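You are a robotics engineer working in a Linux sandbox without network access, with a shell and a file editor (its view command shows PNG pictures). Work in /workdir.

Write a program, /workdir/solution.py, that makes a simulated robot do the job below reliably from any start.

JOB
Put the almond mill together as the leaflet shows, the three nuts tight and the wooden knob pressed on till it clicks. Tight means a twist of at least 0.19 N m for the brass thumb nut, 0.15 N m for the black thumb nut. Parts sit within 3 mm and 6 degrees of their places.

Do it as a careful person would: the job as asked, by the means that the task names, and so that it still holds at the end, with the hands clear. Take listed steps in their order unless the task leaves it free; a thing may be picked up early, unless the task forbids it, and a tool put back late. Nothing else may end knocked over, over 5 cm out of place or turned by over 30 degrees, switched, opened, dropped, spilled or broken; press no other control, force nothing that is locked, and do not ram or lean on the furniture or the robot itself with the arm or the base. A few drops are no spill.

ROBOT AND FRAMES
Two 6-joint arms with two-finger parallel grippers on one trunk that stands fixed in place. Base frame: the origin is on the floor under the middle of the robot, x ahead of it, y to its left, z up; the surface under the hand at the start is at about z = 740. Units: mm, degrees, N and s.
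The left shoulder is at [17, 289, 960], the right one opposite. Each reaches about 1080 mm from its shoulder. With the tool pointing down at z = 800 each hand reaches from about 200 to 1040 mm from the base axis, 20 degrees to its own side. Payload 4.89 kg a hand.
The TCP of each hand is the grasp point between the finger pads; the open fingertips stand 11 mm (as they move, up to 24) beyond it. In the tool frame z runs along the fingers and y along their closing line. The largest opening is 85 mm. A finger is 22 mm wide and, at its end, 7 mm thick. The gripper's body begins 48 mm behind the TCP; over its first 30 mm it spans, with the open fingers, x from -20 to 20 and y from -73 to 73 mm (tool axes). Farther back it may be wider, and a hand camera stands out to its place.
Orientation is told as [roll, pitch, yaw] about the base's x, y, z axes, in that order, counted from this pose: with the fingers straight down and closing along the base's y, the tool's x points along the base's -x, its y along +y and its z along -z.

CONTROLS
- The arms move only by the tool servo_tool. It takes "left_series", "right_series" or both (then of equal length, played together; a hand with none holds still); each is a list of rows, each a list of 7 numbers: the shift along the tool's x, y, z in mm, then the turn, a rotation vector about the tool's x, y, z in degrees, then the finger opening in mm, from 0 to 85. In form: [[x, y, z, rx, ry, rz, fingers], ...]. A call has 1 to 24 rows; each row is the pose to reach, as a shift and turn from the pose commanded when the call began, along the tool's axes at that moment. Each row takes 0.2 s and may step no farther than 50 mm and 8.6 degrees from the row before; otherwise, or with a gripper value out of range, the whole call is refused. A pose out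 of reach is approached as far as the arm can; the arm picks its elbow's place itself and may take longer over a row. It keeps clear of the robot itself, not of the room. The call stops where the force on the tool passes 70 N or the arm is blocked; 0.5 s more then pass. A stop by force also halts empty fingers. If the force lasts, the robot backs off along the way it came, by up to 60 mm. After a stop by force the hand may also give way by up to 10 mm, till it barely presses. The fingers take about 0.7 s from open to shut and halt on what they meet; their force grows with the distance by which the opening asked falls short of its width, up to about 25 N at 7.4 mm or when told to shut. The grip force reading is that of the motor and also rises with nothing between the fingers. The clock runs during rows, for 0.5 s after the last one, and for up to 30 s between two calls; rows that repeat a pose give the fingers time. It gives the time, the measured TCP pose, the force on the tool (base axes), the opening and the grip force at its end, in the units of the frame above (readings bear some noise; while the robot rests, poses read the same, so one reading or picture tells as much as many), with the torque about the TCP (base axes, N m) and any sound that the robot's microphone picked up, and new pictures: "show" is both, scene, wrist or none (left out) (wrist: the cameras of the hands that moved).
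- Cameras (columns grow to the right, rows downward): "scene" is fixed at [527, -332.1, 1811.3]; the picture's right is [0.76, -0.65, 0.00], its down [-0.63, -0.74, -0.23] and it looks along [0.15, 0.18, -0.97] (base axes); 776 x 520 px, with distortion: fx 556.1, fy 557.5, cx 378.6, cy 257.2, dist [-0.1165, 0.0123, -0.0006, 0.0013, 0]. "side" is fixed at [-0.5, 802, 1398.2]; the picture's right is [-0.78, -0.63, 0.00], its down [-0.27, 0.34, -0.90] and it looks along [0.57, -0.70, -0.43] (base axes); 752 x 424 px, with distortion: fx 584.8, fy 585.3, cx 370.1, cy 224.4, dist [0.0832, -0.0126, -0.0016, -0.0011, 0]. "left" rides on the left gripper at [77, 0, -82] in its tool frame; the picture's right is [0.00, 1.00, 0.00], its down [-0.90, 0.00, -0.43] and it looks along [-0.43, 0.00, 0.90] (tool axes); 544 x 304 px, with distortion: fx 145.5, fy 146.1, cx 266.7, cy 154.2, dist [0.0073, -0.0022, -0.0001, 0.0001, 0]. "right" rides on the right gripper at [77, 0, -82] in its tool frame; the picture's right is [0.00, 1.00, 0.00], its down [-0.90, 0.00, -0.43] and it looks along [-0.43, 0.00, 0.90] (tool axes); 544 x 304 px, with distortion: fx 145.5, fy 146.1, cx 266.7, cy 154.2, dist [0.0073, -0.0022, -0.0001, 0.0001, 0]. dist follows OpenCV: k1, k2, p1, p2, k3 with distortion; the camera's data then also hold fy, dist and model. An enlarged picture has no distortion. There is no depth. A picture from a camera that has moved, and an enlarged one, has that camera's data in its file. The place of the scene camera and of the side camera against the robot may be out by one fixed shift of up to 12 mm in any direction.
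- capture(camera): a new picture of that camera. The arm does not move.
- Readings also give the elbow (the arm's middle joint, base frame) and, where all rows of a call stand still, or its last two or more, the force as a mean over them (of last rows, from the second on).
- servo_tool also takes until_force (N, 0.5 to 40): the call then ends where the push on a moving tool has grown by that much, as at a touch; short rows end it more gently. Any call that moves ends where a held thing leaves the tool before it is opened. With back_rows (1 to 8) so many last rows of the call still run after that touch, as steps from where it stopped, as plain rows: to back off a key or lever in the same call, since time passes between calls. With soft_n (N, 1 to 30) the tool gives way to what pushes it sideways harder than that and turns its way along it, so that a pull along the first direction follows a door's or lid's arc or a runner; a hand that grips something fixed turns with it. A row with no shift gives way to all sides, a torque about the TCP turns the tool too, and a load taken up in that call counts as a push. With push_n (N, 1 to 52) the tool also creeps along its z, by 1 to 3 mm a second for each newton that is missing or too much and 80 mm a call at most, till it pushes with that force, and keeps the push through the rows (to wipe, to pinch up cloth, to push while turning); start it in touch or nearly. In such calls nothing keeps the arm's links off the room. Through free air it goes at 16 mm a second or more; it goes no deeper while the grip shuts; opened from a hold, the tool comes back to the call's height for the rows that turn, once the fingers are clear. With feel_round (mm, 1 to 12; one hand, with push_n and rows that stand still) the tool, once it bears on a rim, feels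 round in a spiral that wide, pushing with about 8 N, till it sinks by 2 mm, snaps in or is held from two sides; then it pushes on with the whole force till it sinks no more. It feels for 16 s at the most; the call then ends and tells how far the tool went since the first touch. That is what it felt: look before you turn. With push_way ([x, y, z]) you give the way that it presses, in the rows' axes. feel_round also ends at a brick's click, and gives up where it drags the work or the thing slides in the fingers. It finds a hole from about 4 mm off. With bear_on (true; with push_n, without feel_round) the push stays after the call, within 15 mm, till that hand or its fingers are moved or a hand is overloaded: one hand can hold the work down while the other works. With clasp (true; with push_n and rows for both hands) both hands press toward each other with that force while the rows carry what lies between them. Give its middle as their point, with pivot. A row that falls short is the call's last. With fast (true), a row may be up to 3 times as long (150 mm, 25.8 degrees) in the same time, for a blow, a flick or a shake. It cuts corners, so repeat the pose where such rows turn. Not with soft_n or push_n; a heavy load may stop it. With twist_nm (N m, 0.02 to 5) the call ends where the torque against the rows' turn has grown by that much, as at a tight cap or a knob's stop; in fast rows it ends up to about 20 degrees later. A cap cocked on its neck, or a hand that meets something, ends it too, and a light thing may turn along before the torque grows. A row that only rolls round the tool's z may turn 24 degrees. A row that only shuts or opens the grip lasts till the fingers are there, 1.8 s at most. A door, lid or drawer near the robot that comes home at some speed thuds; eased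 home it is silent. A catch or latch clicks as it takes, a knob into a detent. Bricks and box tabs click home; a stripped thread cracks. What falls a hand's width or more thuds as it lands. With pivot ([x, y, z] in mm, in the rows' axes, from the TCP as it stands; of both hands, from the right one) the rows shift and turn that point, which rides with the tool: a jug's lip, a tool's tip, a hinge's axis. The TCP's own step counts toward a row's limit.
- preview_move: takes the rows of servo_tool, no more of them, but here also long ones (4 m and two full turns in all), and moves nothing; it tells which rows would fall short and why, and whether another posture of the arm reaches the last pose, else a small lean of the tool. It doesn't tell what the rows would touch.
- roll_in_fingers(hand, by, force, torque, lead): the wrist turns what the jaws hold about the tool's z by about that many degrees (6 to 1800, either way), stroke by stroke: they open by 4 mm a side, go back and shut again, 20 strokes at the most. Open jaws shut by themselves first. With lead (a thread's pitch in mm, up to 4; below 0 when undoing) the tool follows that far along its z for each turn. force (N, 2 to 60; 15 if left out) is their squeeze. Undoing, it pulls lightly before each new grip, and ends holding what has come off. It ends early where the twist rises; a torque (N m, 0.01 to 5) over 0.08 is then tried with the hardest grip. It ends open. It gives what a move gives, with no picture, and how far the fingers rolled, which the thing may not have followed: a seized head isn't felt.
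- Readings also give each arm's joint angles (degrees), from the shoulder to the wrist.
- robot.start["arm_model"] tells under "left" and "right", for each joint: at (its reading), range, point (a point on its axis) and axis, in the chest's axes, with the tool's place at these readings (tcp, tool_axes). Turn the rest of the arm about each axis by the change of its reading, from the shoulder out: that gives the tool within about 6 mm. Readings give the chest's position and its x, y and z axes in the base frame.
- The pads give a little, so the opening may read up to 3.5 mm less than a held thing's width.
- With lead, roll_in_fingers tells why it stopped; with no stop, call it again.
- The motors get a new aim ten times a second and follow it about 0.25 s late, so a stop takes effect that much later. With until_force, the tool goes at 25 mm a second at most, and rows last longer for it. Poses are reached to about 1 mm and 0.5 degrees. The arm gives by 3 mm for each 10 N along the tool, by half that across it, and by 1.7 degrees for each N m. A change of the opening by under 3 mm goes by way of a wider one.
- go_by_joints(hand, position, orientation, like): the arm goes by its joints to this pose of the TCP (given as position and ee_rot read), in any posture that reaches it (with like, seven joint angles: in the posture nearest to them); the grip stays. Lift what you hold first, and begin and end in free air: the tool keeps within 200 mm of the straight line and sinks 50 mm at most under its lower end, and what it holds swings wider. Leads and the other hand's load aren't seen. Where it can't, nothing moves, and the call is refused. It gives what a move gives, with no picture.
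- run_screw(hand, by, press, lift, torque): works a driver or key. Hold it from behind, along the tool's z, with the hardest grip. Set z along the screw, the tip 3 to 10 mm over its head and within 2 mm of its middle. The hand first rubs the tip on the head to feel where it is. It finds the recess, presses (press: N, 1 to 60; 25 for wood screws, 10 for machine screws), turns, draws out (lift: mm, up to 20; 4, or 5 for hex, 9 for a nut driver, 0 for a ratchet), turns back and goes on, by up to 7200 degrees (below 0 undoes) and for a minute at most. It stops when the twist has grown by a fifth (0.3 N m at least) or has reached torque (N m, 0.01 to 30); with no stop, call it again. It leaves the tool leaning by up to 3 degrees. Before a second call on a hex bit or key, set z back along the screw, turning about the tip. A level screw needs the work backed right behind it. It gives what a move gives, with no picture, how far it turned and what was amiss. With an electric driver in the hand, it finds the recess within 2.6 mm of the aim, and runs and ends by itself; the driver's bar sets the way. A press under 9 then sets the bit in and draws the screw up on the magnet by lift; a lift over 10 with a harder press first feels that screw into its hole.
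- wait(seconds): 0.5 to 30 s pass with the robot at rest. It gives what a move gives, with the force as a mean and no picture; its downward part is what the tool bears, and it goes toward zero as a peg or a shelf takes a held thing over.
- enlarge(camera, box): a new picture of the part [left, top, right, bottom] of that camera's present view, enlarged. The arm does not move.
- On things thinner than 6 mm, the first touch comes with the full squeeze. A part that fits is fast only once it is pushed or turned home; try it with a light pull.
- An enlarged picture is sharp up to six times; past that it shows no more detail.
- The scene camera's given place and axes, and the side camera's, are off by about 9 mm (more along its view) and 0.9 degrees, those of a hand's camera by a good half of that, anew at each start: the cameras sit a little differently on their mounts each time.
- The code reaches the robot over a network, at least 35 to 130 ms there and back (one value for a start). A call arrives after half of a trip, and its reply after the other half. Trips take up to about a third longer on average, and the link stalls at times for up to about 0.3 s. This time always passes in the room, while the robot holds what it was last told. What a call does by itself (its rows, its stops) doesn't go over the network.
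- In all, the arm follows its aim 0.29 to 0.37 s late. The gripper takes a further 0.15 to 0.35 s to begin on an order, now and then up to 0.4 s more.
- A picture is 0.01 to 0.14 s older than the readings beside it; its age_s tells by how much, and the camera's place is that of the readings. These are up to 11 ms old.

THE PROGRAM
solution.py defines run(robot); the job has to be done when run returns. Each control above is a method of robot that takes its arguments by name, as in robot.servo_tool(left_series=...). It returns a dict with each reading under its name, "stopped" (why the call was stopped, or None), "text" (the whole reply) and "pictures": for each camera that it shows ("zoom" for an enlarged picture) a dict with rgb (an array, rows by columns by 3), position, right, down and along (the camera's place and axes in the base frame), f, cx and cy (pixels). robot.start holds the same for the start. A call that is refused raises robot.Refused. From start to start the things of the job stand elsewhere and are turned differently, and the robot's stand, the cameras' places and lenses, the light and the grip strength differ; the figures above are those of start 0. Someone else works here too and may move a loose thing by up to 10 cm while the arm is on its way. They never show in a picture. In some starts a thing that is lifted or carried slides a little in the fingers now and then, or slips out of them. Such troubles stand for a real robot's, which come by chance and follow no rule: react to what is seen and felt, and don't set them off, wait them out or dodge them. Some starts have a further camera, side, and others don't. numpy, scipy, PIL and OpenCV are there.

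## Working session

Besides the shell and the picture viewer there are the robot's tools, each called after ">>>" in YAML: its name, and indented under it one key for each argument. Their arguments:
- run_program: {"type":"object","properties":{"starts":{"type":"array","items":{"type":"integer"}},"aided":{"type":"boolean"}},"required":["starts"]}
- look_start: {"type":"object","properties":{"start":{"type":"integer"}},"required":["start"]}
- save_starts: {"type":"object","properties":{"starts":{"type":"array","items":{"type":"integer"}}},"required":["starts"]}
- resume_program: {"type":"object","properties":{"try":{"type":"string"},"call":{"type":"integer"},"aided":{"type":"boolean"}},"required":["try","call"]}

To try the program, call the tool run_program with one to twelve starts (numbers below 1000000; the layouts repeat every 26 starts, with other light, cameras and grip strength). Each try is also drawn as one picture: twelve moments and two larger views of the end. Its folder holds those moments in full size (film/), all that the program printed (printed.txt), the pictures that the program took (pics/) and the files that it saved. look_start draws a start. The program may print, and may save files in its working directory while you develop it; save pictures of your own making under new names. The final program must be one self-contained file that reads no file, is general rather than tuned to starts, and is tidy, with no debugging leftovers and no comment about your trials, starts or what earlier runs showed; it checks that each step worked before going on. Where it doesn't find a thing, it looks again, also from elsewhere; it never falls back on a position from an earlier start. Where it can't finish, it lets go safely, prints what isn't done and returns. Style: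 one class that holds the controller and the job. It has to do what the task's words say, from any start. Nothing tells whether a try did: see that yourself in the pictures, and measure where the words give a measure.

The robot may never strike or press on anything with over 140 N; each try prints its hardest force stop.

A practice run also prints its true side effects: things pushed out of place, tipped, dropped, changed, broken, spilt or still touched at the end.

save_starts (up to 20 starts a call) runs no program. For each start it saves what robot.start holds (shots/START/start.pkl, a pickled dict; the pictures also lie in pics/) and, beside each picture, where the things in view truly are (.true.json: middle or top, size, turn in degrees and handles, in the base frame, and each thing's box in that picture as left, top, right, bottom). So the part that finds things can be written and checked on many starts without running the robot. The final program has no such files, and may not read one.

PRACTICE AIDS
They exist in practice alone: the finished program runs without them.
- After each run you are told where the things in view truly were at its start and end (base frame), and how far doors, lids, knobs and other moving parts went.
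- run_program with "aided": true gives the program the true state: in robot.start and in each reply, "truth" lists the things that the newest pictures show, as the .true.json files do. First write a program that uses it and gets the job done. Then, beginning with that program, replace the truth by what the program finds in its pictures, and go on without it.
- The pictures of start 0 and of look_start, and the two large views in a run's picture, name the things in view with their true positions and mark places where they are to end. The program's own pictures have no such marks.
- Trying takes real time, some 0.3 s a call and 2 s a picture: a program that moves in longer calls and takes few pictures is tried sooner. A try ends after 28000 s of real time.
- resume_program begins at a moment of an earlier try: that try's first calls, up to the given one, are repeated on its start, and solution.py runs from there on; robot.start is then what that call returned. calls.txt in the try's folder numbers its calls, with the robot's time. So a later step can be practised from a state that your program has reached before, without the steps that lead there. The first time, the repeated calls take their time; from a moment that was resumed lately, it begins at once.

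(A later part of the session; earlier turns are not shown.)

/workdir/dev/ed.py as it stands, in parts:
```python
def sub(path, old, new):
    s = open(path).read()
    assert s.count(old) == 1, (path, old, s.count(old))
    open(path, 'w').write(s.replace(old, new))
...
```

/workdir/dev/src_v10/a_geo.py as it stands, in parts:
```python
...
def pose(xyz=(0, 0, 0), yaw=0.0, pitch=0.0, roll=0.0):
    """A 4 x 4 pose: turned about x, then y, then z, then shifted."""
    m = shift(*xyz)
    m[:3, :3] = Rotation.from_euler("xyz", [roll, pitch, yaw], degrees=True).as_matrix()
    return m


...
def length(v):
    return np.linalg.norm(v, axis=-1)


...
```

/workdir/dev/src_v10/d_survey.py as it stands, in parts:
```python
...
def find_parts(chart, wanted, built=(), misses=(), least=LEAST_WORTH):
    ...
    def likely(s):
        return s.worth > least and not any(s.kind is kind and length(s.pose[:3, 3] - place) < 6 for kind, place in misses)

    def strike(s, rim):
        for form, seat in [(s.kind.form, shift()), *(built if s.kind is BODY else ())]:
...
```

>>> run_program:
  starts: [214,216,217,218,219,220,221,222]

```text
start 214: the program ran to its end; ended at 1025 s after 578 calls; force stops 0; side effects: none; picture: runs/039_start214/film.png
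truly, at the start (base frame, mm): mill body middle [760.0, -36.0, 821.0], turned -84.0 degrees; flour drawer middle [614.0, 108.0, 760.0], turned 84.0 degrees; bronze bush middle [800.0, 282.0, 748.0], turned -70.0 degrees; mill spindle middle [849.0, 109.0, 816.0], turned -91.0 degrees; grinding cone middle [721.0, 154.0, 751.0], turned 123.0 degrees; grinding ring middle [970.0, 286.0, 755.0], turned -43.0 degrees; mill hopper middle [840.0, -271.0, 766.0], turned -115.0 degrees; mill bridge middle [657.0, -204.0, 744.0], turned 15.0 degrees; bronze bush middle [609.0, 24.0, 748.0], turned -128.0 degrees; red collar middle [687.0, -285.0, 746.0], turned -143.0 degrees; mill crank middle [671.0, -424.0, 752.0], turned -93.0 degrees; brass thumb nut middle [731.0, -350.0, 747.0], turned 38.0 degrees; brass thumb nut middle [802.0, -409.0, 747.0], turned -126.0 degrees; black thumb nut middle [616.0, -98.0, 749.0], turned 126.0 degrees; wooden knob middle [738.0, -288.0, 759.0], turned 87.0 degrees; parts block middle [850.0, 159.0, 750.0], turned -91.0 degrees
truly, at the end (base frame, mm): mill body middle [760.0, -36.0, 821.0], turned -84.0 degrees; flour drawer middle [744.0, -38.0, 768.0], turned -84.0 degrees; bronze bush middle [760.0, -38.0, 892.0], turned -98.0 degrees; mill spindle middle [760.0, -37.0, 861.0], turned -35.0 degrees; grinding cone middle [760.0, -36.0, 820.0], turned 146.0 degrees; grinding ring middle [760.0, -37.0, 811.0], turned -98.0 degrees; mill hopper middle [760.0, -37.0, 844.0], turned -50.0 degrees; mill bridge middle [760.0, -37.0, 888.0], turned 96.0 degrees; bronze bush middle [760.0, -36.0, 796.0], turned -167.0 degrees; red collar middle [760.0, -38.0, 907.0], turned -94.0 degrees; mill crank middle [741.0, -72.0, 925.0],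 turned -118.0 degrees; brass thumb nut middle [766.0, -98.0, 899.0], turned 38.0 degrees; brass thumb nut middle [754.0, 26.0, 899.0], turned -113.0 degrees; black thumb nut middle [759.0, -39.0, 931.0], turned 94.0 degrees; wooden knob middle [723.0, -106.0, 939.0], turned 103.0 degrees
survey ['mill body'] []
The mill is put together.
calls 578 clock 1025

start 216: the program ran to its end; ended at 1227 s after 685 calls; force stops 0; side effects: none; picture: runs/039_start216/film.png
truly, at the start (base frame, mm): mill body middle [708.0, -85.0, 821.0], turned -90.0 degrees; flour drawer middle [483.0, -38.0, 760.0], turned 148.0 degrees; bronze bush middle [578.0, 180.0, 748.0], turned 130.0 degrees; mill spindle middle [745.0, 58.0, 816.0], turned -96.0 degrees; grinding cone middle [611.0, -97.0, 751.0], turned 116.0 degrees; grinding ring middle [565.0, 254.0, 755.0], turned -62.0 degrees; mill hopper middle [789.0, -304.0, 766.0], turned 7.0 degrees; mill bridge middle [538.0, -385.0, 744.0], turned -23.0 degrees; bronze bush middle [504.0, 78.0, 748.0], turned 44.0 degrees; red collar middle [896.0, -434.0, 746.0], turned -151.0 degrees; mill crank middle [679.0, -324.0, 752.0], turned 177.0 degrees; brass thumb nut middle [690.0, -203.0, 747.0], turned -72.0 degrees; brass thumb nut middle [576.0, -156.0, 747.0], turned -146.0 degrees; black thumb nut middle [630.0, 168.0, 749.0], turned -57.0 degrees; wooden knob middle [575.0, -282.0, 759.0], turned 95.0 degrees; parts block middle [750.0, 108.0, 750.0], turned -96.0 degrees
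truly, at the end (base frame, mm): mill body middle [708.0, -85.0, 821.0], turned -90.0 degrees; flour drawer middle [691.0, -84.0, 768.0], turned -90.0 degrees; bronze bush middle [707.0, -87.0, 892.0], turned 104.0 degrees; mill spindle middle [707.0, -86.0, 861.0], turned -43.0 degrees; grinding cone middle [708.0, -85.0, 820.0], turned -132.0 degrees; grinding ring middle [709.0, -85.0, 811.0], turned -78.0 degrees; mill hopper middle [709.0, -84.0, 844.0], turned 77.0 degrees; mill bridge middle [708.0, -86.0, 888.0], turned 89.0 degrees; bronze bush middle [708.0, -85.0, 796.0], turned 3.0 degrees; red collar middle [707.0, -87.0, 907.0], turned -136.0 degrees; mill crank middle [685.0, -118.0, 925.0], turned -125.0 degrees; brass thumb nut middle [708.0, -147.0, 899.0], turned -92.0 degrees; brass thumb nut middle [709.0, -23.0, 899.0], turned -73.0 degrees; black thumb nut middle [707.0, -88.0, 931.0], turned -100.0 degrees; wooden knob middle [662.0, -150.0, 939.0], turned 105.0 degrees
survey ['mill body'] []
Trouble with the second brass nut: the brass thumb nut left the fingers
  at 395 <lambda>/fit_brass_nut/bring/hold_over/travel/play/check_load
survey [] []
The mill is put together.
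calls 685 clock 1227

start 217: the program ran to its end; ended at 1372 s after 763 calls; force stops 0; side effects: none; picture: runs/039_start217/film.png
truly, at the start (base frame, mm): mill body middle [708.0, -73.0, 821.0], turned -76.0 degrees; flour drawer middle [495.0, 147.0, 760.0], turned -171.0 degrees; bronze bush middle [537.0, 31.0, 748.0], turned 140.0 degrees; mill spindle middle [631.0, 79.0, 816.0], turned -85.0 degrees; grinding cone middle [505.0, -150.0, 751.0], turned 169.0 degrees; grinding ring middle [374.0, -48.0, 755.0], turned 148.0 degrees; mill hopper middle [741.0, -256.0, 766.0], turned -171.0 degrees; mill bridge middle [831.0, -394.0, 744.0], turned -30.0 degrees; bronze bush middle [792.0, 300.0, 748.0], turned 34.0 degrees; red collar middle [591.0, -6.0, 746.0], turned -141.0 degrees; mill crank middle [526.0, -60.0, 752.0], turned 84.0 degrees; brass thumb nut middle [706.0, -480.0, 747.0], turned -173.0 degrees; brass thumb nut middle [634.0, -407.0, 747.0], turned -75.0 degrees; black thumb nut middle [567.0, -320.0, 749.0], turned -62.0 degrees; wooden knob middle [591.0, -195.0, 759.0], turned 175.0 degrees; parts block middle [626.0, 129.0, 750.0], turned -85.0 degrees
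truly, at the end (base frame, mm): mill body middle [708.0, -73.0, 821.0], turned -76.0 degrees; flour drawer middle [692.0, -77.0, 768.0], turned -75.0 degrees; bronze bush middle [708.0, -72.0, 796.0], turned -179.0 degrees; mill spindle middle [708.0, -74.0, 861.0], turned -111.0 degrees; grinding cone middle [708.0, -73.0, 820.0], turned -111.0 degrees; grinding ring middle [708.0, -73.0, 811.0], turned 133.0 degrees; mill hopper middle [709.0, -73.0, 844.0], turned -97.0 degrees; mill bridge middle [708.0, -73.0, 888.0], turned -75.0 degrees; bronze bush middle [708.0, -74.0, 892.0], turned -30.0 degrees; red collar middle [708.0, -75.0, 907.0], turned -141.0 degrees; mill crank middle [694.0, -111.0, 925.0], turned -110.0 degrees; brass thumb nut middle [692.0, -13.0, 899.0], turned -131.0 degrees; brass thumb nut middle [723.0, -133.0, 899.0], turned -50.0 degrees; black thumb nut middle [708.0, -75.0, 931.0], turned -134.0 degrees; wooden knob middle [681.0, -147.0, 939.0], turned -177.0 degrees
survey ['mill body'] []
  slid mill spindle 111 [-4.02 -0.19  3.55  0.19  1.78 -1.11] 0.78
Trouble with the spindle: the mill spindle does not reach its seat
  at 231 <lambda>/stack/lower_onto/press_home
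survey [] []
Trouble with the upper bush: the bronze bush left the fingers
  at 530 <lambda>/stack/lower_onto/bring/hold_over/travel/play/check_load
survey [] []
The mill is put together.
calls 763 clock 1372

start 218: the program ran to its end; ended at 1164 s after 659 calls; force stops 0; side effects: none; picture: runs/039_start218/film.png
truly, at the start (base frame, mm): mill body middle [705.0, -70.0, 821.0], turned -90.0 degrees; flour drawer middle [642.0, 295.0, 760.0], turned 113.0 degrees; bronze bush middle [851.0, 166.0, 748.0], turned -172.0 degrees; mill spindle middle [769.0, 137.0, 816.0], turned -84.0 degrees; grinding cone middle [654.0, 55.0, 751.0], turned 101.0 degrees; grinding ring middle [506.0, -53.0, 755.0], turned -97.0 degrees; mill hopper middle [744.0, -241.0, 766.0], turned 146.0 degrees; mill bridge middle [416.0, -238.0, 744.0], turned 92.0 degrees; bronze bush middle [752.0, 86.0, 748.0], turned -54.0 degrees; red collar middle [650.0, -401.0, 746.0], turned 86.0 degrees; mill crank middle [651.0, -311.0, 752.0], turned 88.0 degrees; brass thumb nut middle [666.0, -465.0, 747.0], turned 27.0 degrees; brass thumb nut middle [828.0, -46.0, 747.0], turned -152.0 degrees; black thumb nut middle [591.0, -81.0, 749.0], turned -104.0 degrees; wooden knob middle [586.0, -228.0, 759.0], turned -86.0 degrees; parts block middle [764.0, 187.0, 750.0], turned -84.0 degrees
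truly, at the end (base frame, mm): mill body middle [705.0, -70.0, 821.0], turned -90.0 degrees; flour drawer middle [688.0, -70.0, 768.0], turned -90.0 degrees; bronze bush middle [705.0, -70.0, 797.0], turned 167.0 degrees; mill spindle middle [705.0, -71.0, 861.0], turned -45.0 degrees; grinding cone middle [706.0, -70.0, 820.0], turned -135.0 degrees; grinding ring middle [705.0, -69.0, 811.0], turned -97.0 degrees; mill hopper middle [706.0, -69.0, 844.0], turned -138.0 degrees; mill bridge middle [706.0, -70.0, 888.0], turned 90.0 degrees; bronze bush middle [705.0, -71.0, 892.0], turned -75.0 degrees; red collar middle [705.0, -71.0, 907.0], turned 130.0 degrees; mill crank middle [682.0, -102.0, 925.0], turned -127.0 degrees; brass thumb nut middle [705.0, -8.0, 899.0], turned 37.0 degrees; brass thumb nut middle [705.0, -132.0, 899.0], turned -172.0 degrees; black thumb nut middle [705.0, -72.0, 931.0], turned 151.0 degrees; wooden knob middle [658.0, -132.0, 940.0], turned -78.0 degrees
survey ['mill body'] []
Trouble with the drawer: the fingers did not get hold of the flour drawer
  at 53 fit_drawer/slide_drawer_in/take_drawer/fetch/take/close_on
survey [] []
  slid bronze bush 113 [-0.96  0.03  3.77 -0.01  0.96  0.  ] 0.97
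  slid mill crank 516 [ 0.05 -0.02  2.32  0.01 -3.42  0.06] 0.92
  slid mill crank 532 [-0.42  0.02 -2.49 -0.01  4.99 -0.12] 0.91
The mill is put together.
calls 659 clock 1164

start 219: the program ran to its end; ended at 1223 s after 667 calls; force stops 0; side effects: none; picture: runs/039_start219/film.png
truly, at the start (base frame, mm): mill body middle [805.0, -120.0, 821.0], turned -90.0 degrees; flour drawer middle [693.0, 61.0, 760.0], turned -89.0 degrees; bronze bush middle [944.0, 142.0, 748.0], turned 17.0 degrees; mill spindle middle [869.0, 21.0, 816.0], turned -91.0 degrees; grinding cone middle [771.0, 138.0, 751.0], turned -103.0 degrees; grinding ring middle [703.0, 217.0, 755.0], turned 88.0 degrees; mill hopper middle [652.0, -189.0, 766.0], turned 8.0 degrees; mill bridge middle [851.0, -336.0, 744.0], turned 94.0 degrees; bronze bush middle [827.0, 71.0, 748.0], turned 121.0 degrees; red collar middle [916.0, -135.0, 746.0], turned -12.0 degrees; mill crank middle [627.0, -47.0, 752.0], turned 160.0 degrees; brass thumb nut middle [852.0, -475.0, 747.0], turned -173.0 degrees; brass thumb nut middle [1060.0, -478.0, 747.0], turned 23.0 degrees; black thumb nut middle [943.0, 26.0, 749.0], turned 7.0 degrees; wooden knob middle [791.0, -388.0, 759.0], turned -11.0 degrees
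truly, at the end (base frame, mm): mill body middle [805.0, -120.0, 821.0], turned -90.0 degrees; flour drawer middle [788.0, -119.0, 768.0], turned -90.0 degrees; bronze bush middle [804.0, -120.0, 892.0], turned 12.0 degrees; mill spindle middle [804.0, -120.0, 861.0], turned -42.0 degrees; grinding cone middle [805.0, -119.0, 820.0], turned -41.0 degrees; grinding ring middle [804.0, -120.0, 811.0], turned 74.0 degrees; mill hopper middle [804.0, -121.0, 844.0], turned 99.0 degrees; mill bridge middle [804.0, -120.0, 888.0], turned 90.0 degrees; bronze bush middle [805.0, -120.0, 796.0], turned -120.0 degrees; red collar middle [803.0, -120.0, 907.0], turned 12.0 degrees; mill crank middle [781.0, -152.0, 925.0], turned -125.0 degrees; brass thumb nut middle [805.0, -182.0, 899.0], turned -163.0 degrees; brass thumb nut middle [805.0, -58.0, 899.0], turned 28.0 degrees; black thumb nut middle [803.0, -121.0, 931.0], turned -35.0 degrees; wooden knob middle [759.0, -183.0, 940.0], turned 0.0 degrees
survey ['mill body'] []
Trouble with the drawer: the flour drawer left the fingers
  at 52 fit_drawer/slide_drawer_in/take_drawer/fetch/take/lift/line/play/check_load
survey ['mill hopper'] [(array([ 529., -133.]), array([10., 21., 46.]))]
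  left on mill mill hopper [  0.53   1.45 114.99   0.16   0.26   0.02] 0.65 40 1.1388888888888888
Trouble with the bridge: the mill bridge left the fingers
  at 274 <lambda>/stack/lower_onto/bring/fetch/take/lift/line/play/check_load
survey [] []
The mill is put together.
calls 667 clock 1223

start 220: the program ran to its end; ended at 1089 s after 601 calls; force stops 0; side effects: none; picture: runs/039_start220/film.png
truly, at the start (base frame, mm): mill body middle [773.0, -59.0, 821.0], turned -76.0 degrees; flour drawer middle [514.0, 39.0, 760.0], turned 63.0 degrees; bronze bush middle [699.0, 257.0, 748.0], turned -170.0 degrees; mill spindle middle [771.0, 109.0, 816.0], turned -99.0 degrees; grinding cone middle [660.0, 95.0, 751.0], turned 163.0 degrees; grinding ring middle [524.0, 241.0, 755.0], turned 107.0 degrees; mill hopper middle [815.0, -227.0, 766.0], turned 134.0 degrees; mill bridge middle [708.0, -252.0, 744.0], turned -95.0 degrees; bronze bush middle [610.0, 235.0, 748.0], turned -97.0 degrees; red collar middle [599.0, -340.0, 746.0], turned -48.0 degrees; mill crank middle [587.0, -201.0, 752.0], turned 88.0 degrees; brass thumb nut middle [492.0, -432.0, 747.0], turned -158.0 degrees; brass thumb nut middle [653.0, -405.0, 747.0], turned -114.0 degrees; black thumb nut middle [590.0, -64.0, 749.0], turned -90.0 degrees; wooden knob middle [862.0, -347.0, 759.0], turned 33.0 degrees; parts block middle [779.0, 158.0, 750.0], turned -99.0 degrees
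truly, at the end (base frame, mm): mill body middle [773.0, -59.0, 821.0], turned -76.0 degrees; flour drawer middle [757.0, -62.0, 768.0], turned -76.0 degrees; bronze bush middle [774.0, -59.0, 796.0], turned -151.0 degrees; mill spindle middle [774.0, -59.0, 861.0], turned -28.0 degrees; grinding cone middle [775.0, -59.0, 820.0], turned -118.0 degrees; grinding ring middle [773.0, -59.0, 811.0], turned -58.0 degrees; mill hopper middle [773.0, -60.0, 844.0], turned -152.0 degrees; mill bridge middle [774.0, -58.0, 888.0], turned -76.0 degrees; bronze bush middle [774.0, -59.0, 892.0], turned -121.0 degrees; red collar middle [774.0, -59.0, 907.0], turned -66.0 degrees; mill crank middle [760.0, -96.0, 925.0], turned -110.0 degrees; brass thumb nut middle [759.0, 1.0, 899.0], turned -138.0 degrees; brass thumb nut middle [788.0, -119.0, 899.0], turned -91.0 degrees; black thumb nut middle [774.0, -60.0, 931.0], turned -116.0 degrees; wooden knob middle [747.0, -131.0, 940.0], turned 58.0 degrees
survey ['mill body'] [(array([1040., -277.]), array([31.,  6., 46.]))]
The mill is put together.
calls 601 clock 1089

start 221: the program ran to its end; ended at 1109 s after 590 calls; force stops 0; side effects: none; picture: runs/039_start221/film.png
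truly, at the start (base frame, mm): mill body middle [691.0, -156.0, 821.0], turned -99.0 degrees; flour drawer middle [459.0, -301.0, 760.0], turned -5.0 degrees; bronze bush middle [722.0, 209.0, 748.0], turned -170.0 degrees; mill spindle middle [720.0, 15.0, 816.0], turned -89.0 degrees; grinding cone middle [531.0, -176.0, 751.0], turned 97.0 degrees; grinding ring middle [821.0, 65.0, 755.0], turned -49.0 degrees; mill hopper middle [779.0, -392.0, 766.0], turned -158.0 degrees; mill bridge middle [687.0, -461.0, 744.0], turned -92.0 degrees; bronze bush middle [523.0, 21.0, 748.0], turned 30.0 degrees; red collar middle [893.0, -462.0, 746.0], turned 1.0 degrees; mill crank middle [626.0, -332.0, 752.0], turned -107.0 degrees; brass thumb nut middle [674.0, -596.0, 747.0], turned -46.0 degrees; brass thumb nut middle [411.0, -427.0, 747.0], turned -81.0 degrees; black thumb nut middle [800.0, -232.0, 749.0], turned 100.0 degrees; wooden knob middle [745.0, -478.0, 759.0], turned 11.0 degrees; parts block middle [719.0, 65.0, 750.0], turned -89.0 degrees
truly, at the end (base frame, mm): mill body middle [690.0, -156.0, 821.0], turned -99.0 degrees; flour drawer middle [674.0, -153.0, 768.0], turned -99.0 degrees; bronze bush middle [690.0, -157.0, 892.0], turned 159.0 degrees; mill spindle middle [691.0, -157.0, 861.0], turned -50.0 degrees; grinding cone middle [691.0, -157.0, 820.0], turned -140.0 degrees; grinding ring middle [691.0, -157.0, 811.0], turned 43.0 degrees; mill hopper middle [691.0, -156.0, 844.0], turned -102.0 degrees; mill bridge middle [691.0, -157.0, 888.0], turned -99.0 degrees; bronze bush middle [691.0, -157.0, 796.0], turned 64.0 degrees; red collar middle [690.0, -157.0, 907.0], turned 25.0 degrees; mill crank middle [664.0, -185.0,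 925.0], turned -133.0 degrees; brass thumb nut middle [681.0, -218.0, 899.0], turned -32.0 degrees; brass thumb nut middle [700.0, -95.0, 899.0], turned -63.0 degrees; black thumb nut middle [690.0, -158.0, 931.0], turned 116.0 degrees; wooden knob middle [638.0, -213.0, 940.0], turned 27.0 degrees
survey ['mill body', 'brass thumb nut'] []
  slid mill hopper 197 [-2.85 -0.06 -1.17  0.07  2.42  0.  ] 0.96
  left on mill brass thumb nut [-0.07 -0.89 -0.02  0.24 -0.17  0.12] 0.16 110 1.0394736842105263
  left on mill brass thumb nut [-0.54 -1.71 -0.01 -0.09  0.03 -0.02] 0.24 109 1.1547619047619047
  slid bronze bush 395 [-0.24  0.01  1.77 -0.01  2.53 -0.  ] 0.95
  slid mill crank 454 [ 1.24 -0.01  0.2   0.01 -3.11 -0.08] 0.97
The mill is put together.
calls 590 clock 1109

start 222: the program ran to its end; ended at 705 s after 364 calls; force stops 0; side effects: none; picture: runs/039_start222/film.png
truly, at the start (base frame, mm): mill body middle [728.0, -162.0, 821.0], turned -30.0 degrees; flour drawer middle [539.0, -287.0, 760.0], turned -84.0 degrees; bronze bush middle [849.0, 5.0, 748.0], turned 142.0 degrees; mill spindle middle [804.0, 21.0, 816.0], turned -88.0 degrees; grinding cone middle [616.0, -30.0, 751.0], turned -110.0 degrees; grinding ring middle [725.0, -13.0, 755.0], turned -5.0 degrees; mill hopper middle [762.0, -330.0, 766.0], turned -104.0 degrees; mill bridge middle [534.0, -507.0, 744.0], turned 174.0 degrees; bronze bush middle [718.0, 150.0, 748.0], turned -8.0 degrees; red collar middle [807.0, -534.0, 746.0], turned -150.0 degrees; mill crank middle [520.0, -75.0, 752.0], turned -54.0 degrees; brass thumb nut middle [921.0, -507.0, 747.0], turned -116.0 degrees; brass thumb nut middle [677.0, -362.0, 747.0], turned 33.0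 degrees; black thumb nut middle [770.0, 211.0, 749.0], turned -125.0 degrees; wooden knob middle [674.0, -424.0, 759.0], turned 139.0 degrees; parts block middle [802.0, 71.0, 750.0], turned -88.0 degrees
truly, at the end (base frame, mm): mill body middle [728.0, -162.0, 821.0], turned -30.0 degrees; flour drawer middle [720.0, -176.0, 768.0], turned -30.0 degrees; bronze bush middle [854.0, -51.0, 748.0], turned 143.0 degrees; mill spindle middle [728.0, -162.0, 861.0], turned -69.0 degrees; grinding cone middle [727.0, -162.0, 820.0], turned -68.0 degrees; grinding ring middle [728.0, -162.0, 811.0], turned 115.0 degrees; mill hopper middle [727.0, -162.0, 844.0], turned -148.0 degrees; mill bridge middle [728.0, -162.0, 888.0], turned 150.0 degrees; bronze bush middle [728.0, -162.0, 796.0], turned -7.0 degrees; red collar middle [807.0, -534.0, 746.0], turned -150.0 degrees; mill crank middle [520.0, -75.0, 752.0], turned -54.0 degrees; brass thumb nut middle [674.0, -131.0, 899.0], turned -107.0 degrees; brass thumb nut middle [782.0, -193.0, 899.0], turned 10.0 degrees; black thumb nut middle [770.0, 211.0, 749.0], turned -125.0 degrees; wooden knob middle [674.0, -424.0, 759.0], turned 139.0 degrees
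survey ['mill body'] []
Trouble with the upper bush: the bronze bush is not where it was
  at 354 <lambda>/stack/lower_onto/bring/fetch/take/find_loose
Traceback (most recent call last):
  File "solution.py", line 2600, in run
    try: s.run()
         ~~~~~^^
  File "solution.py", line 2500, in run
    self.survey()
    ~~~~~~~~~~~^^
  File "solution.py", line 1545, in survey
    found = find_parts(chart, self.missing() + [BODY] * bool(self.body), carried + self.placing, self.misses)
  File "solution.py", line 819, in find_parts
    sightings = list(filter(likely, sightings))
  File "solution.py", line 804, in likely
    refuted = any(s.kind is kind and length(s.pose[:3, 3] - place) < 6 for kind, place in misses)
  File "solution.py", line 804, in <genexpr>
    refuted = any(s.kind is kind and length(s.pose[:3, 3] - place) < 6 for kind, place in misses)
                  ^^^^^^
AttributeError: 'types.SimpleNamespace' object has no attribute 'kind'

calls 364 clock 703
```

```bash
cd /workdir/dev; python3 - <<'E'
from ed import *
sub(D, """        refuted = any(s.kind is kind and length(s.pose[:3, 3] - place) < 6 for kind, place in misses)
        return s.worth > least and not refuted
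""", """        return s.worth > least and not any(s.kind is kind and length(s.pose[:3, 3] - place) < 6
                                           for kind, place in misses)
""")
E
diff -r src_v10 src | grep -c '^[<>]'; cat src/d_survey.py | sed -n 150,316p
```

```text
89


def stands(at):
    return abs(at[2, 2]) > 0.97


def leans(kind, at):
    """Whether a part at this pose needs something to lean on."""
    return all(length(np.cross(*([np.hypot(*m[2, :2]), m[2, 2], 0] for m in (at, rest)))) > 0.1 for rest in kind.rests)


def looks_round(kind, at):
    return kind.turns is None and stands(at)


def headings(kind, rest, step):
    """The turns on the bench that make a part in this rest look different."""
    return [0] if looks_round(kind, rest) else range(0, kind.turns if stands(rest) else 360, step)


def lay_on(chart, kind, at, turn, covers=()):
    """The pose near this one at which the part's edges meet the map's best, and their score."""
    corners = outline(chart, apply(at, kind.form.skin))
    view = crop(chart, corners.min(0) - 25, corners.max(0) + 25)
    turn_step = np.degrees(1.0 / kind.form.radius)
    for reach, turn, step in ((9, turn, 1.5), (1.5, min(turn, 2 * turn_step), 0.5)):
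        poses = [turned(kind, at, angle) for angle in span(turn, turn_step * step)]
        edges = edges_seen(view, kind, at, [(form, at @ seat, 1.0) for form, seat in covers])
        at, score = search(view, edges, poses, level_shifts(reach, step), step)
    return at, score


def colour_miss(kind, tint):
    return length((kind.tints - tint[..., None, :]) / [0.16, 0.2, 0.7]).min(-1)


def recognise(chart, blob, kind, covers):
    """The likeliest pose of a part of this kind among the marks of the blob, with its worth."""
    view = crop(chart, blob.min(0) - 20, blob.max(0) + 20)
    outline = blob - np.rint(chart.centre - view.centre).astype(int)
    area = cv2.drawContours(np.zeros(view.marks.shape), [outline], 0, 1, -1)
    view.marks = np.where(area, 1, np.minimum(view.marks, 0)).astype(np.float32)
    best = Rec(worth=0.0)
    like = ((colour_miss(kind, view.tint[::3, ::3]) < 1) & (view.marks[::3, ::3] > 0)).sum() * (3 * MAP_GRAIN) ** 2
    if like < 0.12 * np.prod(np.sort(kind.form.hi - kind.form.lo)[:2]):
        return best
    for rank, rest in enumerate([raised(at, chart.ledge) for at in kind.rests] + kind.leanings * bool(chart.ledge)):
        if best.worth > SURE_WORTH and rest[2, 2] > -0.99:
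            continue
        yaws = headings(kind, rest, 15 if stands(rest) and kind.turns == 90 else 5 if kind is SPINDLE else 10)
        guesses = [best_cover(view, kind, lying(kind, rest, on_level(chart, blob.mean(0)), yaw)) for yaw in yaws]
        guesses.sort(key=lambda guess: -guess[0])
        for cover, at in guesses[:6 if len(guesses) == 6 else 3]:
            if cover < max(0.7, guesses[0][0] - 0.2):
                break
            at, score = lay_on(chart, kind, at, 7 * (len(guesses) > 1), covers)
            weights = stencil(view.marks.shape, silhouette(view, kind.form, at), 9)
            if weights.max() > 0:
                miss = colour_miss(kind, np.median(view.tint[weights > 0], axis=0))
                cover = (weights * view.marks).sum()
                worth = score + 0.3 * (cover - 1.2) - 0.12 * miss ** 2 - 0.04 * (rank > 0)
                if worth > best.worth:
                    best = Rec(kind=kind, pose=at, worth=worth, score=score, cover=cover, miss=miss)
    return best


def strike_out(chart, form, at, rim=4.0, covers=()):
    """Takes the marks of a known shape off the map, as far as it is not behind the covers."""
    area = np.zeros(chart.marks.shape, np.uint8)
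    for solid in form.solids:
        points = apply(at, skin(solid, 8))
        points = points[points[:, 2] < chart.camera[2, 3] - 20]
        points = points[~hidden(chart, points, covers)]
        if len(points):
            fill(area, outline(chart, points), 1, rim / MAP_GRAIN)
    chart.marks[(area > 0) & (chart.marks > 0)] = 0


def top_of(chart, base, top, at, covers):
    """The piece of the map round the body or the block, marked by its colour, with its top for a ledge."""
    low = [points for points in base.form.skins if points[:, 2].max() < top + 7]
    corners = outline(chart, apply(at, np.vstack(low)))
    piece = crop(chart, corners.min(0) - 180, corners.max(0) + 180)
    area = fill_all(piece.marks.shape, [outline(piece, apply(at, points)) for points in low])
    piece.marks = np.where(area, np.where(colour_miss(base, piece.tint) < 1.5, -1, 1), piece.marks).astype(np.float32)
    piece.ledge = top
    for form, seat in [(Rec(solids=base.form.solids[len(low):]), at), *covers]:
        strike_out(piece, form, seat, 2, [(base.form, at, -1.0)])
    marked = cv2.morphologyEx((piece.marks > 0).astype(np.uint8), cv2.MORPH_OPEN, np.ones((7, 7)))
    piece.marks[(cv2.morphologyEx(marked, cv2.MORPH_CLOSE, np.ones((25, 25))) > 0) & (piece.marks == 0)] = 1
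    return piece


def grounded(piece, sighting, base, at):
    """The sighting, moved along the line of sight down to the bench if it lies beside the ledge."""
    middle = apply(sighting.pose, sighting.kind.form.middle)
    below, ray = apply(inv(at), [*middle[:2], piece.level + piece.ledge - 3]), middle - piece.camera[:3, 3]
    if not leans(sighting.kind, sighting.pose) and min(gap(solid, below) for solid in base.form.solids) > 10:
        sighting.pose = shift(*-piece.ledge * ray / ray[2]) @ sighting.pose
    return sighting


def strangers(chart):
    """A box and its pose for each thing on the map that is not accounted for. A large one may be a leaflet."""
    shadow = (length(chart.tint[..., :2]) < 0.15) & (chart.tint[..., 2] > -0.9)
    for blob in blobs(Rec(marks=chart.marks * ~shadow)):
        middle, sides, angle = cv2.minAreaRect(on_level(chart, blob)[:, :2].astype(np.float32))
        x, y = np.array(sides) / 2
        if min(sides) > 10:
            height = 270 if min(sides) > 100 else 45 if min(sides) < 45 else 60
            yield box(-x, x, -y, y, 0, height), pose((*middle, chart.level), angle)


def find_leaflet(chart):
    """The pose at which the leaflet, standing at the bench's back, covers no wood and has most wood round it."""
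    at = pose((900, -130, chart.level))
    corners = outline(chart, lattice((600, 1300), (-550, 300), [chart.level]))
    view = crop(chart, corners.min(0), corners.max(0))
    view.marks = np.minimum(view.marks, 0)
    for _ in range(3):
        at = best_cover(view, LEAFLET, at)[1]
    return lay_on(chart, LEAFLET, at, 6)[0]


SURE_WORTH, LEAST_WORTH = 0.42, 0.2


def find_parts(chart, wanted, built=(), misses=(), least=LEAST_WORTH):
    """Finds parts of the wanted kinds on the map, the surest first.

    `built` lists what the body carries, and `misses` the kinds and places of sightings that have proved wrong.
    """
    def likely(s):
        return s.worth > least and not any(s.kind is kind and length(s.pose[:3, 3] - place) < 6
                                           for kind, place in misses)

    def strike(s, rim):
        for form, seat in [(s.kind.form, shift()), *(built if s.kind is BODY else ())]:
            strike_out(chart, form, s.pose @ seat, rim)

    found, wanted, tried = [], list(wanted), {}
    while wanted:
        sightings = []
        for blob, kind in product(blobs(chart), {id(kind): kind for kind in wanted}.values()):
            key = blob.tobytes(), kind.name
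            if key not in tried:
                tried[key] = recognise(chart, blob, kind, built if kind is BODY else ())
            sightings.append(tried[key])
        sightings = list(filter(likely, sightings))
        if not sightings:
            break
        new = [max(sightings, key=lambda s: s.worth + s.kind.form.radius / 400)]
        if new[0].kind is BLOCK and any(kind is SPINDLE for kind in wanted):
            holes = [new[0].pose @ shift(x, 0, 5) for x in BLOCK_HOLES]
            at, score = max((lay_on(chart, SPINDLE, at, 0, [(BLOCK.form, inv(at) @ new[0].pose)]) for at in holes),
                            key=lambda fit: fit[1])
            if score > 0.16:
                new.append(Rec(kind=SPINDLE, pose=at, worth=score))
        for sighting in new:
            strike(sighting, 4)
            wanted.pop([kind is sighting.kind for kind in wanted].index(True))
        found += new
    for sighting in found:
        strike(sighting, 12)
    return found
```

```bash
cd /workdir/runs; grep -n "Trouble\|slid\|caught\|hold " 039_start217/log.txt | sed -n 1,70p | cut -c1-220; echo; sed -n '/^4[5-9] /,/^5[5] /p' 039_start218/log.txt | cut -c1-260 | head -30
```

```text
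70:34 t99 fit_drawer/slide_drawer_in/take_drawer/fetch/take/travel   L [493.8, 161.6, 830.9] [0.1, 0.1, 99.0] F[-0.4, 0.0, -0.6] T[-0.01, -0.01, -0.01] w68.4  
71:35 t99 rawer/slide_drawer_in/take_drawer/fetch/take/find_loose/look enlarge    
83:36 t125 fit_drawer/slide_drawer_in/take_drawer/fetch/take/close_on   L [490.6, 161.3, 805.6] [-0.1, 0.2, 98.5] F[-0.1, -0.7, 0.7] T[0.01, 0.02, 0.01] w68.4  
84:37 t127 drawer/slide_drawer_in/take_drawer/fetch/take/close_on/touch  {'until_force': 8} L [491.8, 161.3, 768.4] [0.0, -0.3, 98.0] F[0.0, 0.2, -0.1] T[-0.02, 0.04, 0.02] w68.4  
85:38 t129 /slide_drawer_in/take_drawer/fetch/take/close_on/set_fingers   L [491.8, 161.3, 768.6] [0.0, -0.2, 98.0] F[0.2, -0.1, 0.4] T[0.01, 0.01, 0.01] w56.2  
86:39 t131 fit_drawer/slide_drawer_in/take_drawer/fetch/take/lift   L [491.8, 160.8, 804.5] [0.0, -0.3, 98.0] F[-0.1, 0.1, -1.5] T[-0.03, -0.01, -0.02] w56.2  
87:40 t131 /slide_drawer_in/take_drawer/fetch/take/lift/check_hold/look enlarge    
89:  fit 40.2 fit_in_pads/slid sup 0.68 n 392 [ 0.21  0.   -0.32  0.97 -0.7  -0.02] -> [489.86 174.54 775.99] -81.2
90:  hold flour drawer [-0.09 -0.1   0.03 -0.   -0.04 -0.42] 0.61 [ 0.21 -0.2  -0.32 -0.03  0.97 -0.8 ] 0.68 
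91:41 t136 fit_drawer/slide_drawer_in/hold_over/travel   L [542.9, 25.0, 833.6] [-0.5, 0.3, -41.9] F[0.1, 1.2, -0.5] T[-0.01, -0.03, -0.01] w56.2  
92:42 t140 fit_drawer/slide_drawer_in/hold_over/travel   L [587.8, -102.4, 835.6] [0.0, -1.1, -166.6] F[-0.8, 0.6, -0.4] T[0.05, 0.03, 0.0] w56.2  
93:43 t140 fit_drawer/slide_drawer_in/hold_over/find_mill/look enlarge    
96:44 t140 fit_drawer/slide_drawer_in/hold_over/check_hold/look enlarge    
98:  fit 44.2 fit_in_pads/slid sup 0.71 n 390 [-0.1   0.04 -0.16 -0.58 -0.02  0.01] -> [ 571.89 -106.24  806.75] 14.2
99:  hold flour drawer [ 0.02 -0.05  0.13  0.    0.04 -0.12] 0.68 [-0.82  0.04  1.22  0.01 -2.58  0.02] 0.71 
100:45 t143 fit_drawer/slide_drawer_in/hold_over/tare wait {'seconds': 0.5}   
101:46 t144 fit_drawer/slide_drawer_in   L [591.0, -103.3, 823.2] [-0.4, -1.2, -167.0] F[-0.5, -0.7, -0.2] T[-0.02, 0.03, 0.0] w56.2  
102:47 t146 fit_drawer/slide_drawer_in/advance/touch  {'until_force': 6} L [591.7, -103.1, 778.4] [-0.4, -1.2, -167.0] F[0.3, 0.9, 0.0] T[-0.02, 0.01, 0.0] w56.2  
103:48 t147 fit_drawer/slide_drawer_in/feel_past/aim   L [592.2, -102.6, 777.9] [0.1, -1.1, -166.5] F[-0.3, -0.2, 0.2] T[0.02, -0.01, -0.01] w56.2  
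104:49 t148 fit_drawer/slide_drawer_in/feel_past/aim   L [595.0, -101.2, 778.0] [0.1, -1.1, -166.5] F[-0.3, 0.7, 0.0] T[0.0, -0.01, -0.01] w56.2  
105:50 t149 fit_drawer/slide_drawer_in/feel_past/aim   L [593.2, -102.2, 778.0] [0.1, -1.1, -166.5] F[0.4, 0.2, 0.4] T[0.03, -0.04, 0.01] w56.2  
106:51 t151 fit_drawer/slide_drawer_in/feel_past/probe   L [598.0, -101.0, 777.9] [0.1, -1.1, -166.6] F[0.9, 0.2, 0.4] T[0.02, -0.02, 0.0] w56.2  
107:52 t152 fit_drawer/slide_drawer_in/feel_past/probe   L [600.1, -101.4, 777.9] [0.0, -1.1, -166.4] F[-0.9, 0.0, -0.2] T[0.04, 0.03, 0.06] w56.2  
108:53 t154 fit_drawer/slide_drawer_in/feel_past/probe   L [602.9, -100.5, 777.7] [0.0, -1.1, -166.4] F[-0.7, 1.5, 0.0] T[0.08, -0.05, 0.06] w56.2  
109:54 t156 fit_drawer/slide_drawer_in/advance/touch  {'until_force': 6} L [643.2, -90.3, 777.6] [0.0, -1.0, -166.4] F[-3.5, 1.9, 2.5] T[0.08, -0.15, 0.12] w56.2  
110:55 t158 fit_drawer/slide_drawer_in/probe   L [643.2, -90.3, 777.3] [0.0, -0.8, -166.5] F[-1.9, 1.3, 2.8] T[0.15, -0.15, 0.05] w56.2  
111:56 t160 fit_drawer/slide_drawer_in/let_go/set_fingers   L [643.2, -90.3, 777.3] [0.0, -0.7, -166.5] F[0.5, -0.3, -0.2] T[-0.01, 0.01, 0.0] w62.1  
112:57 t161 fit_drawer/slide_drawer_in/let_go   L [643.3, -89.3, 829.7] [0.1, -1.2, -166.4] F[-0.1, -0.4, 0.5] T[0.01, 0.03, 0.03] w62.1  
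146:  fit 79.2 fit_in_pads/slid sup 0.95 n 79 [-0.33 -0.04 -0.06  0.33  0.    0.02] -> [536.79  31.31 776.73] -0.0
147:  hold bronze bush [-0.87 -0.01 -0.04  0.01 -0.11 -0.  ] 0.96 [-0.33 -0.04 -0.06  0.02 -1.67 -0.  ] 0.95 
154:  fit 82.2 fit_in_pads/slid sup 0.94 n 78 [-0.01 -0.02  0.54  0.19  0.    0.01] -> [708.69 -73.36 820.48] 29.9
155:  hold bronze bush [-0.01 -0.02  0.01  0.01  0.05 -0.  ] 0.96 [ 0.68 -0.02 -0.85  0.01  0.19 -0.  ] 0.94 
165:  caught bronze bush 91 7.3 [0. 0. 0. 0. 0. 0.] 7.2 [-1.3  5.2  7.3] 
169:  fit 93.2 fit_in_pads/slid sup 0.99 n 79 [ 0.22 -0.04 -0.14  0.48 -0.    0.01] -> [709.04 -74.16 798.57] 29.8
170:  hold bronze bush [-0.04 -0.01  0.    0.01  0.02 -0.  ] 0.97 [ 0.22 -0.04  0.55  0.01 -1.52 -0.  ] 0.99 
213:  fit 111.2 fit_in_pads/slid sup 0.78 n 209 [ 0.2  -0.14  0.11 -0.22  1.11  0.21] -> [628.29  80.8  775.94] 94.8
214:  hold mill spindle [ 0.21 -0.05  0.01  0.03  0.1  -0.45] 0.65 [-4.02 -0.19  3.55  0.19  1.78 -1.11] 0.78 
215:  slid mill spindle 111 [-4.02 -0.19  3.55  0.19  1.78 -1.11] 0.78
222:  fit 114.2 fit_in_pads/slid sup 0.83 n 228 [ 0.03  0.07  0.22  0.47 -0.09  0.03] -> [709.14 -74.25 834.52] 66.8
223:  hold mill spindle [ 0.05 -0.03  0.    0.   -0.01 -0.37] 0.8 [ 4.19  0.08 -3.96  0.04 -1.53  0.09] 0.83 
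230:  caught mill spindle 120 14 [0. 0. 0. 0. 0. 0.] 11.6 [-1.5 -1.2  5.1] 
234:  fit 122.2 fit_in_pads/slid sup 0.84 n 226 [ 0.14  0.03  0.01 -0.24  0.39 -0.03] -> [707.84 -72.65 804.62] 67.2
235:  hold mill spindle [ 0.03 -0.01 -0.01 -0.03 -0.01 -0.21] 0.8 [-4.07 -0.01  2.76 -0.05  1.76 -0.39] 0.84 
244:  caught mill spindle 130 14 [-0.78 -0.62  0.    0.    0.    0.  ] 11.5 [-0.9  0.5  5.9] 
248:  fit 132.2 fit_in_pads/slid sup 0.82 n 226 [-0.13  0.01  0.28  0.03  0.05 -0.06] -> [707.81 -75.28 810.33] 66.4
249:  hold mill spindle [ 0.    0.01 -0.01 -0.03 -0.01  0.04] 0.82 [ 5.47 -0.   -5.26 -0.06 -1.97 -0.05] 0.82 
258:  caught mill spindle 140 14 [-1.04 -2.27  0.    0.    0.    0.  ] 11.4 [-1.3 -0.6  8.5] 
262:  fit 142.2 fit_in_pads/slid sup 0.80 n 226 [-0.15 -0.    0.33  0.06 -0.19 -0.04] -> [706.37 -76.71 809.75] 66.7
263:  hold mill spindle [-0.    0.01 -0.01 -0.02 -0.02  0.04] 0.79 [ 5.44  0.02 -5.21 -0.04 -1.94  0.19] 0.8 
272:  caught mill spindle 150 14 [ 1.04  2.27 -0.    0.    0.    0.  ] 11.1 [-1.3 -0.7  5.8] 
276:  fit 152.2 fit_in_pads/slid sup 0.82 n 226 [-0.16  0.02  0.36  0.07 -0.11 -0.03] -> [708.73 -71.42 810.29] 66.8
277:  hold mill spindle [ 0.02  0.01 -0.01 -0.02  0.   -0.01] 0.8 [ 5.43  0.03 -5.18 -0.03 -1.93  0.11] 0.82 
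286:  caught mill spindle 160 14 [-2.09 -4.54  0.    0.    0.    0.  ] 11.4 [-1.4 -0.2  8.2] 
290:  fit 162.2 fit_in_pads/slid sup 0.83 n 225 [ 0.2   0.01 -0.27  0.12 -0.01 -0.02] -> [706.11 -77.54 804.09] 66.4
291:  hold mill spindle [ 0.    0.01 -0.01 -0.01 -0.06  0.08] 0.83 [-0.49  0.01  0.42 -0.02  0.12  0.01] 0.83 
300:  caught mill spindle 170 14 [ 2.09  4.54 -0.    0.    0.    0.  ] 11.5 [-2.5 -0.1  8.1] 
304:  fit 172.2 fit_in_pads/slid sup 0.82 n 225 [ 0.17  0.01  0.12 -0.45  0.1  -0.05] -> [710.32 -68.95 807.38] 66.8
305:  hold mill spindle [ 0.02 -0.   -0.01 -0.03  0.02 -0.1 ] 0.8 [ 1.58 -0.   -1.95 -0.05 -0.45 -0.1 ] 0.82 
313:  caught mill spindle 179 14 [1.09 4.5  0.   0.   0.   0.  ] 11.5 [-1.   0.9  4.3] 
317:  fit 181.2 fit_in_pads/slid sup 0.81 n 225 [-0.16 -0.    0.35  0.09 -0.2  -0.02] -> [708.04 -70.31 812.54] 66.7
318:  hold mill spindle [-0.01 -0.02 -0.01 -0.02 -0.02 -0.22] 0.79 [ 5.43  0.02 -5.2  -0.02 -1.91  0.2 ] 0.81 
327:  caught mill spindle 189 14 [-3.13 -6.81  0.    0.    0.    0.  ] 11.4 [-0.5  0.8  8.6] 
331:  fit 191.2 fit_in_pads/slid sup 0.77 n 225 [ 0.07 -0.01 -0.04 -0.1  -0.12  0.01] -> [704.64 -79.58 805.06] 66.5
332:  hold mill spindle [ 0.02  0.    0.    0.01 -0.07  0.05] 0.78 [ 0.07  0.   -0.04  0.01 -0.1   0.12] 0.77 
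341:  caught mill spindle 199 14 [ 3.13  6.81 -0.    0.    0.    0.  ] 11.5 [-1.6 -0.3  7.7] 
345:  fit 201.2 fit_in_pads/slid sup 0.81 n 225 [ 0.15  0.    0.11 -0.41 -0.07 -0.01] -> [711.21 -68.05 807.01] 66.4
346:  hold mill spindle [ 0.02 -0.01 -0.01 -0.    0.02 -0.06] 0.8 [ 1.56  0.01 -1.96 -0.   -0.41  0.07] 0.81 
355:  caught mill spindle 209 14 [2.15 6.63 0.   0.   0.   0.  ] 11.5 [ 0.  -0.1  4.7] 
359:  fit 211.2 fit_in_pads/slid sup 0.81 n 225 [-0.14  0.    0.34  0.1  -0.23  0.03] -> [708.47 -67.81 810.46] 66.3
360:  hold mill spindle [-0.01 -0.01 -0.01  0.01 -0.01 -0.04] 0.8 [ 5.45  0.03 -5.21  0.04 -1.9   0.23] 0.81 

45 t117 r_in/take_drawer/fetch/set_aside/put_down/let_go/set_fingers   L [429.8, 50.5, 767.6] [0.2, 0.1, 0.1] F[0.3, -0.3, -0.6] T[-0.01, 0.03, 0.01] w32.6  
46 t118 /slide_drawer_in/take_drawer/fetch/set_aside/put_down/let_go   L [430.0, 51.6, 818.4] [0.1, 0.1, 0.1] F[-0.3, 0.6, -0.8] T[-0.01, -0.02, 0.01] w32.6  
47 t121 fit_drawer/slide_drawer_in/take_drawer/fetch/take/travel   L [654.9, 293.1, 828.4] [0.2, -0.1, 22.6] F[0.0, -0.9, -2.2] T[0.01, 0.0, -0.01] w67.0  
48 t121 rawer/slide_drawer_in/take_drawer/fetch/take/find_loose/look enlarge    
  fit 48.1 find_loose/fit_on_level sup 0.82 n 442 [-0.6   0.41 -0.02  0.71] -> [669.42 306.68 739.98] -157.3
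  fit 48.2 find_loose/fit_on_level sup 0.82 n 442 [ 0.2   0.34 -0.02  0.64] -> [669.38 306.67 739.98] -157.3
  fit 48.3 find_loose/fit_on_level sup 0.78 n 387 [-0.24 -0.06  0.01  0.36] -> [592.15 273.8  740.01] 23.2
  fit 48.4 find_loose/fit_on_level sup 0.76 n 171 [-0.22  0.23 -0.01  0.14] -> [669.67 306.14 779.87] -157.3
  fit 48.5 find_loose/fit_on_level sup 0.82 n 442 [-0.11  0.32 -0.02  0.04] -> [669.39 306.68 739.98] -157.3
  fit 48.6 find_loose/fit_on_level sup 0.73 n 171 [ 0.16  0.21 -0.01  1.46] -> [669.45 306.67 779.87] -156.9
  fit 48.7 find_loose/fit_on_level sup 0.56 n 170 [-0.22 -0.08 -0.    0.22] -> [596.87 276.71 779.87] 22.1
  fit 48.8 find_loose/fit_on_level sup 0.35 n 322 [ 0.13  0.42  0.01 -0.21] -> [680.   305.61 823.31] -157.1
  fit 48.9 find_loose/fit_on_level sup 0.28 n 165 [ 0.27  0.26 -0.   -0.97] -> [643.65 320.9  823.3 ] -46.7
  fit 48.10 find_loose/fit_on_level sup 0.33 n 285 [0.34 0.42 0.   0.23] -> [687.84 322.4  823.3 ] -142.3
  fit 48.11 find_loose/fit_on_level sup 0.78 n 387 [-0.31  0.14  0.01  0.07] -> [592.17 273.77 739.99] 23.3
49 t147 fit_drawer/slide_drawer_in/take_drawer/fetch/take/close_on   L [654.7, 303.3, 805.2] [0.0, 0.4, 23.1] F[0.4, 0.5, 0.0] T[-0.02, 0.0, -0.01] w67.0  
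50 t150 drawer/slide_drawer_in/take_drawer/fetch/take/close_on/touch  {'until_force': 8} L [659.4, 302.7, 769.8] [-0.2, -0.2, 22.6] F[-0.1, -0.2, -0.3] T[0.0, -0.02, -0.04] w67.0  
51 t152 /slide_drawer_in/take_drawer/fetch/take/close_on/set_fingers   L [659.4, 302.6, 770.1] [-0.3, -0.2, 22.6] F[0.2, 0.5, -0.2] T[0.01, -0.01, 0.01] w58.6  
52 t153 /slide_drawer_in/take_drawer/fetch/take/close_on/set_fingers   L [659.5, 302.6, 770.0] [-0.3, -0.2, 22.6] F[0.4, -0.3, -0.2] T[-0.01, 0.01, 0.03] w68.0  
53 t154 fit_drawer/slide_drawer_in/take_drawer/fetch/take/close_on   L [656.8, 302.2, 829.4] [0.2, 0.0, 22.6] F[0.4, 1.2, -0.5] T[0.01, 0.0, -0.01] w68.0  
  at 53 fit_drawer/slide_drawer_in/take_drawer/fetch/take/close_on
54 t155 withdraw/back_out/touch  {'until_force': 10} L [655.4, 292.4, 828.8] [0.3, 0.0, 22.6] F[-0.8, -0.4, -0.3] T[-0.03, 0.01, 0.02] w68.0  
55 t158 withdraw/park/travel   L [270.0, 287.6, 1057.5] [-0.1, -0.6, 0.1] F[-0.4, -0.1, 0.1] T[0.01, -0.02, 0.0] w68.0  
```

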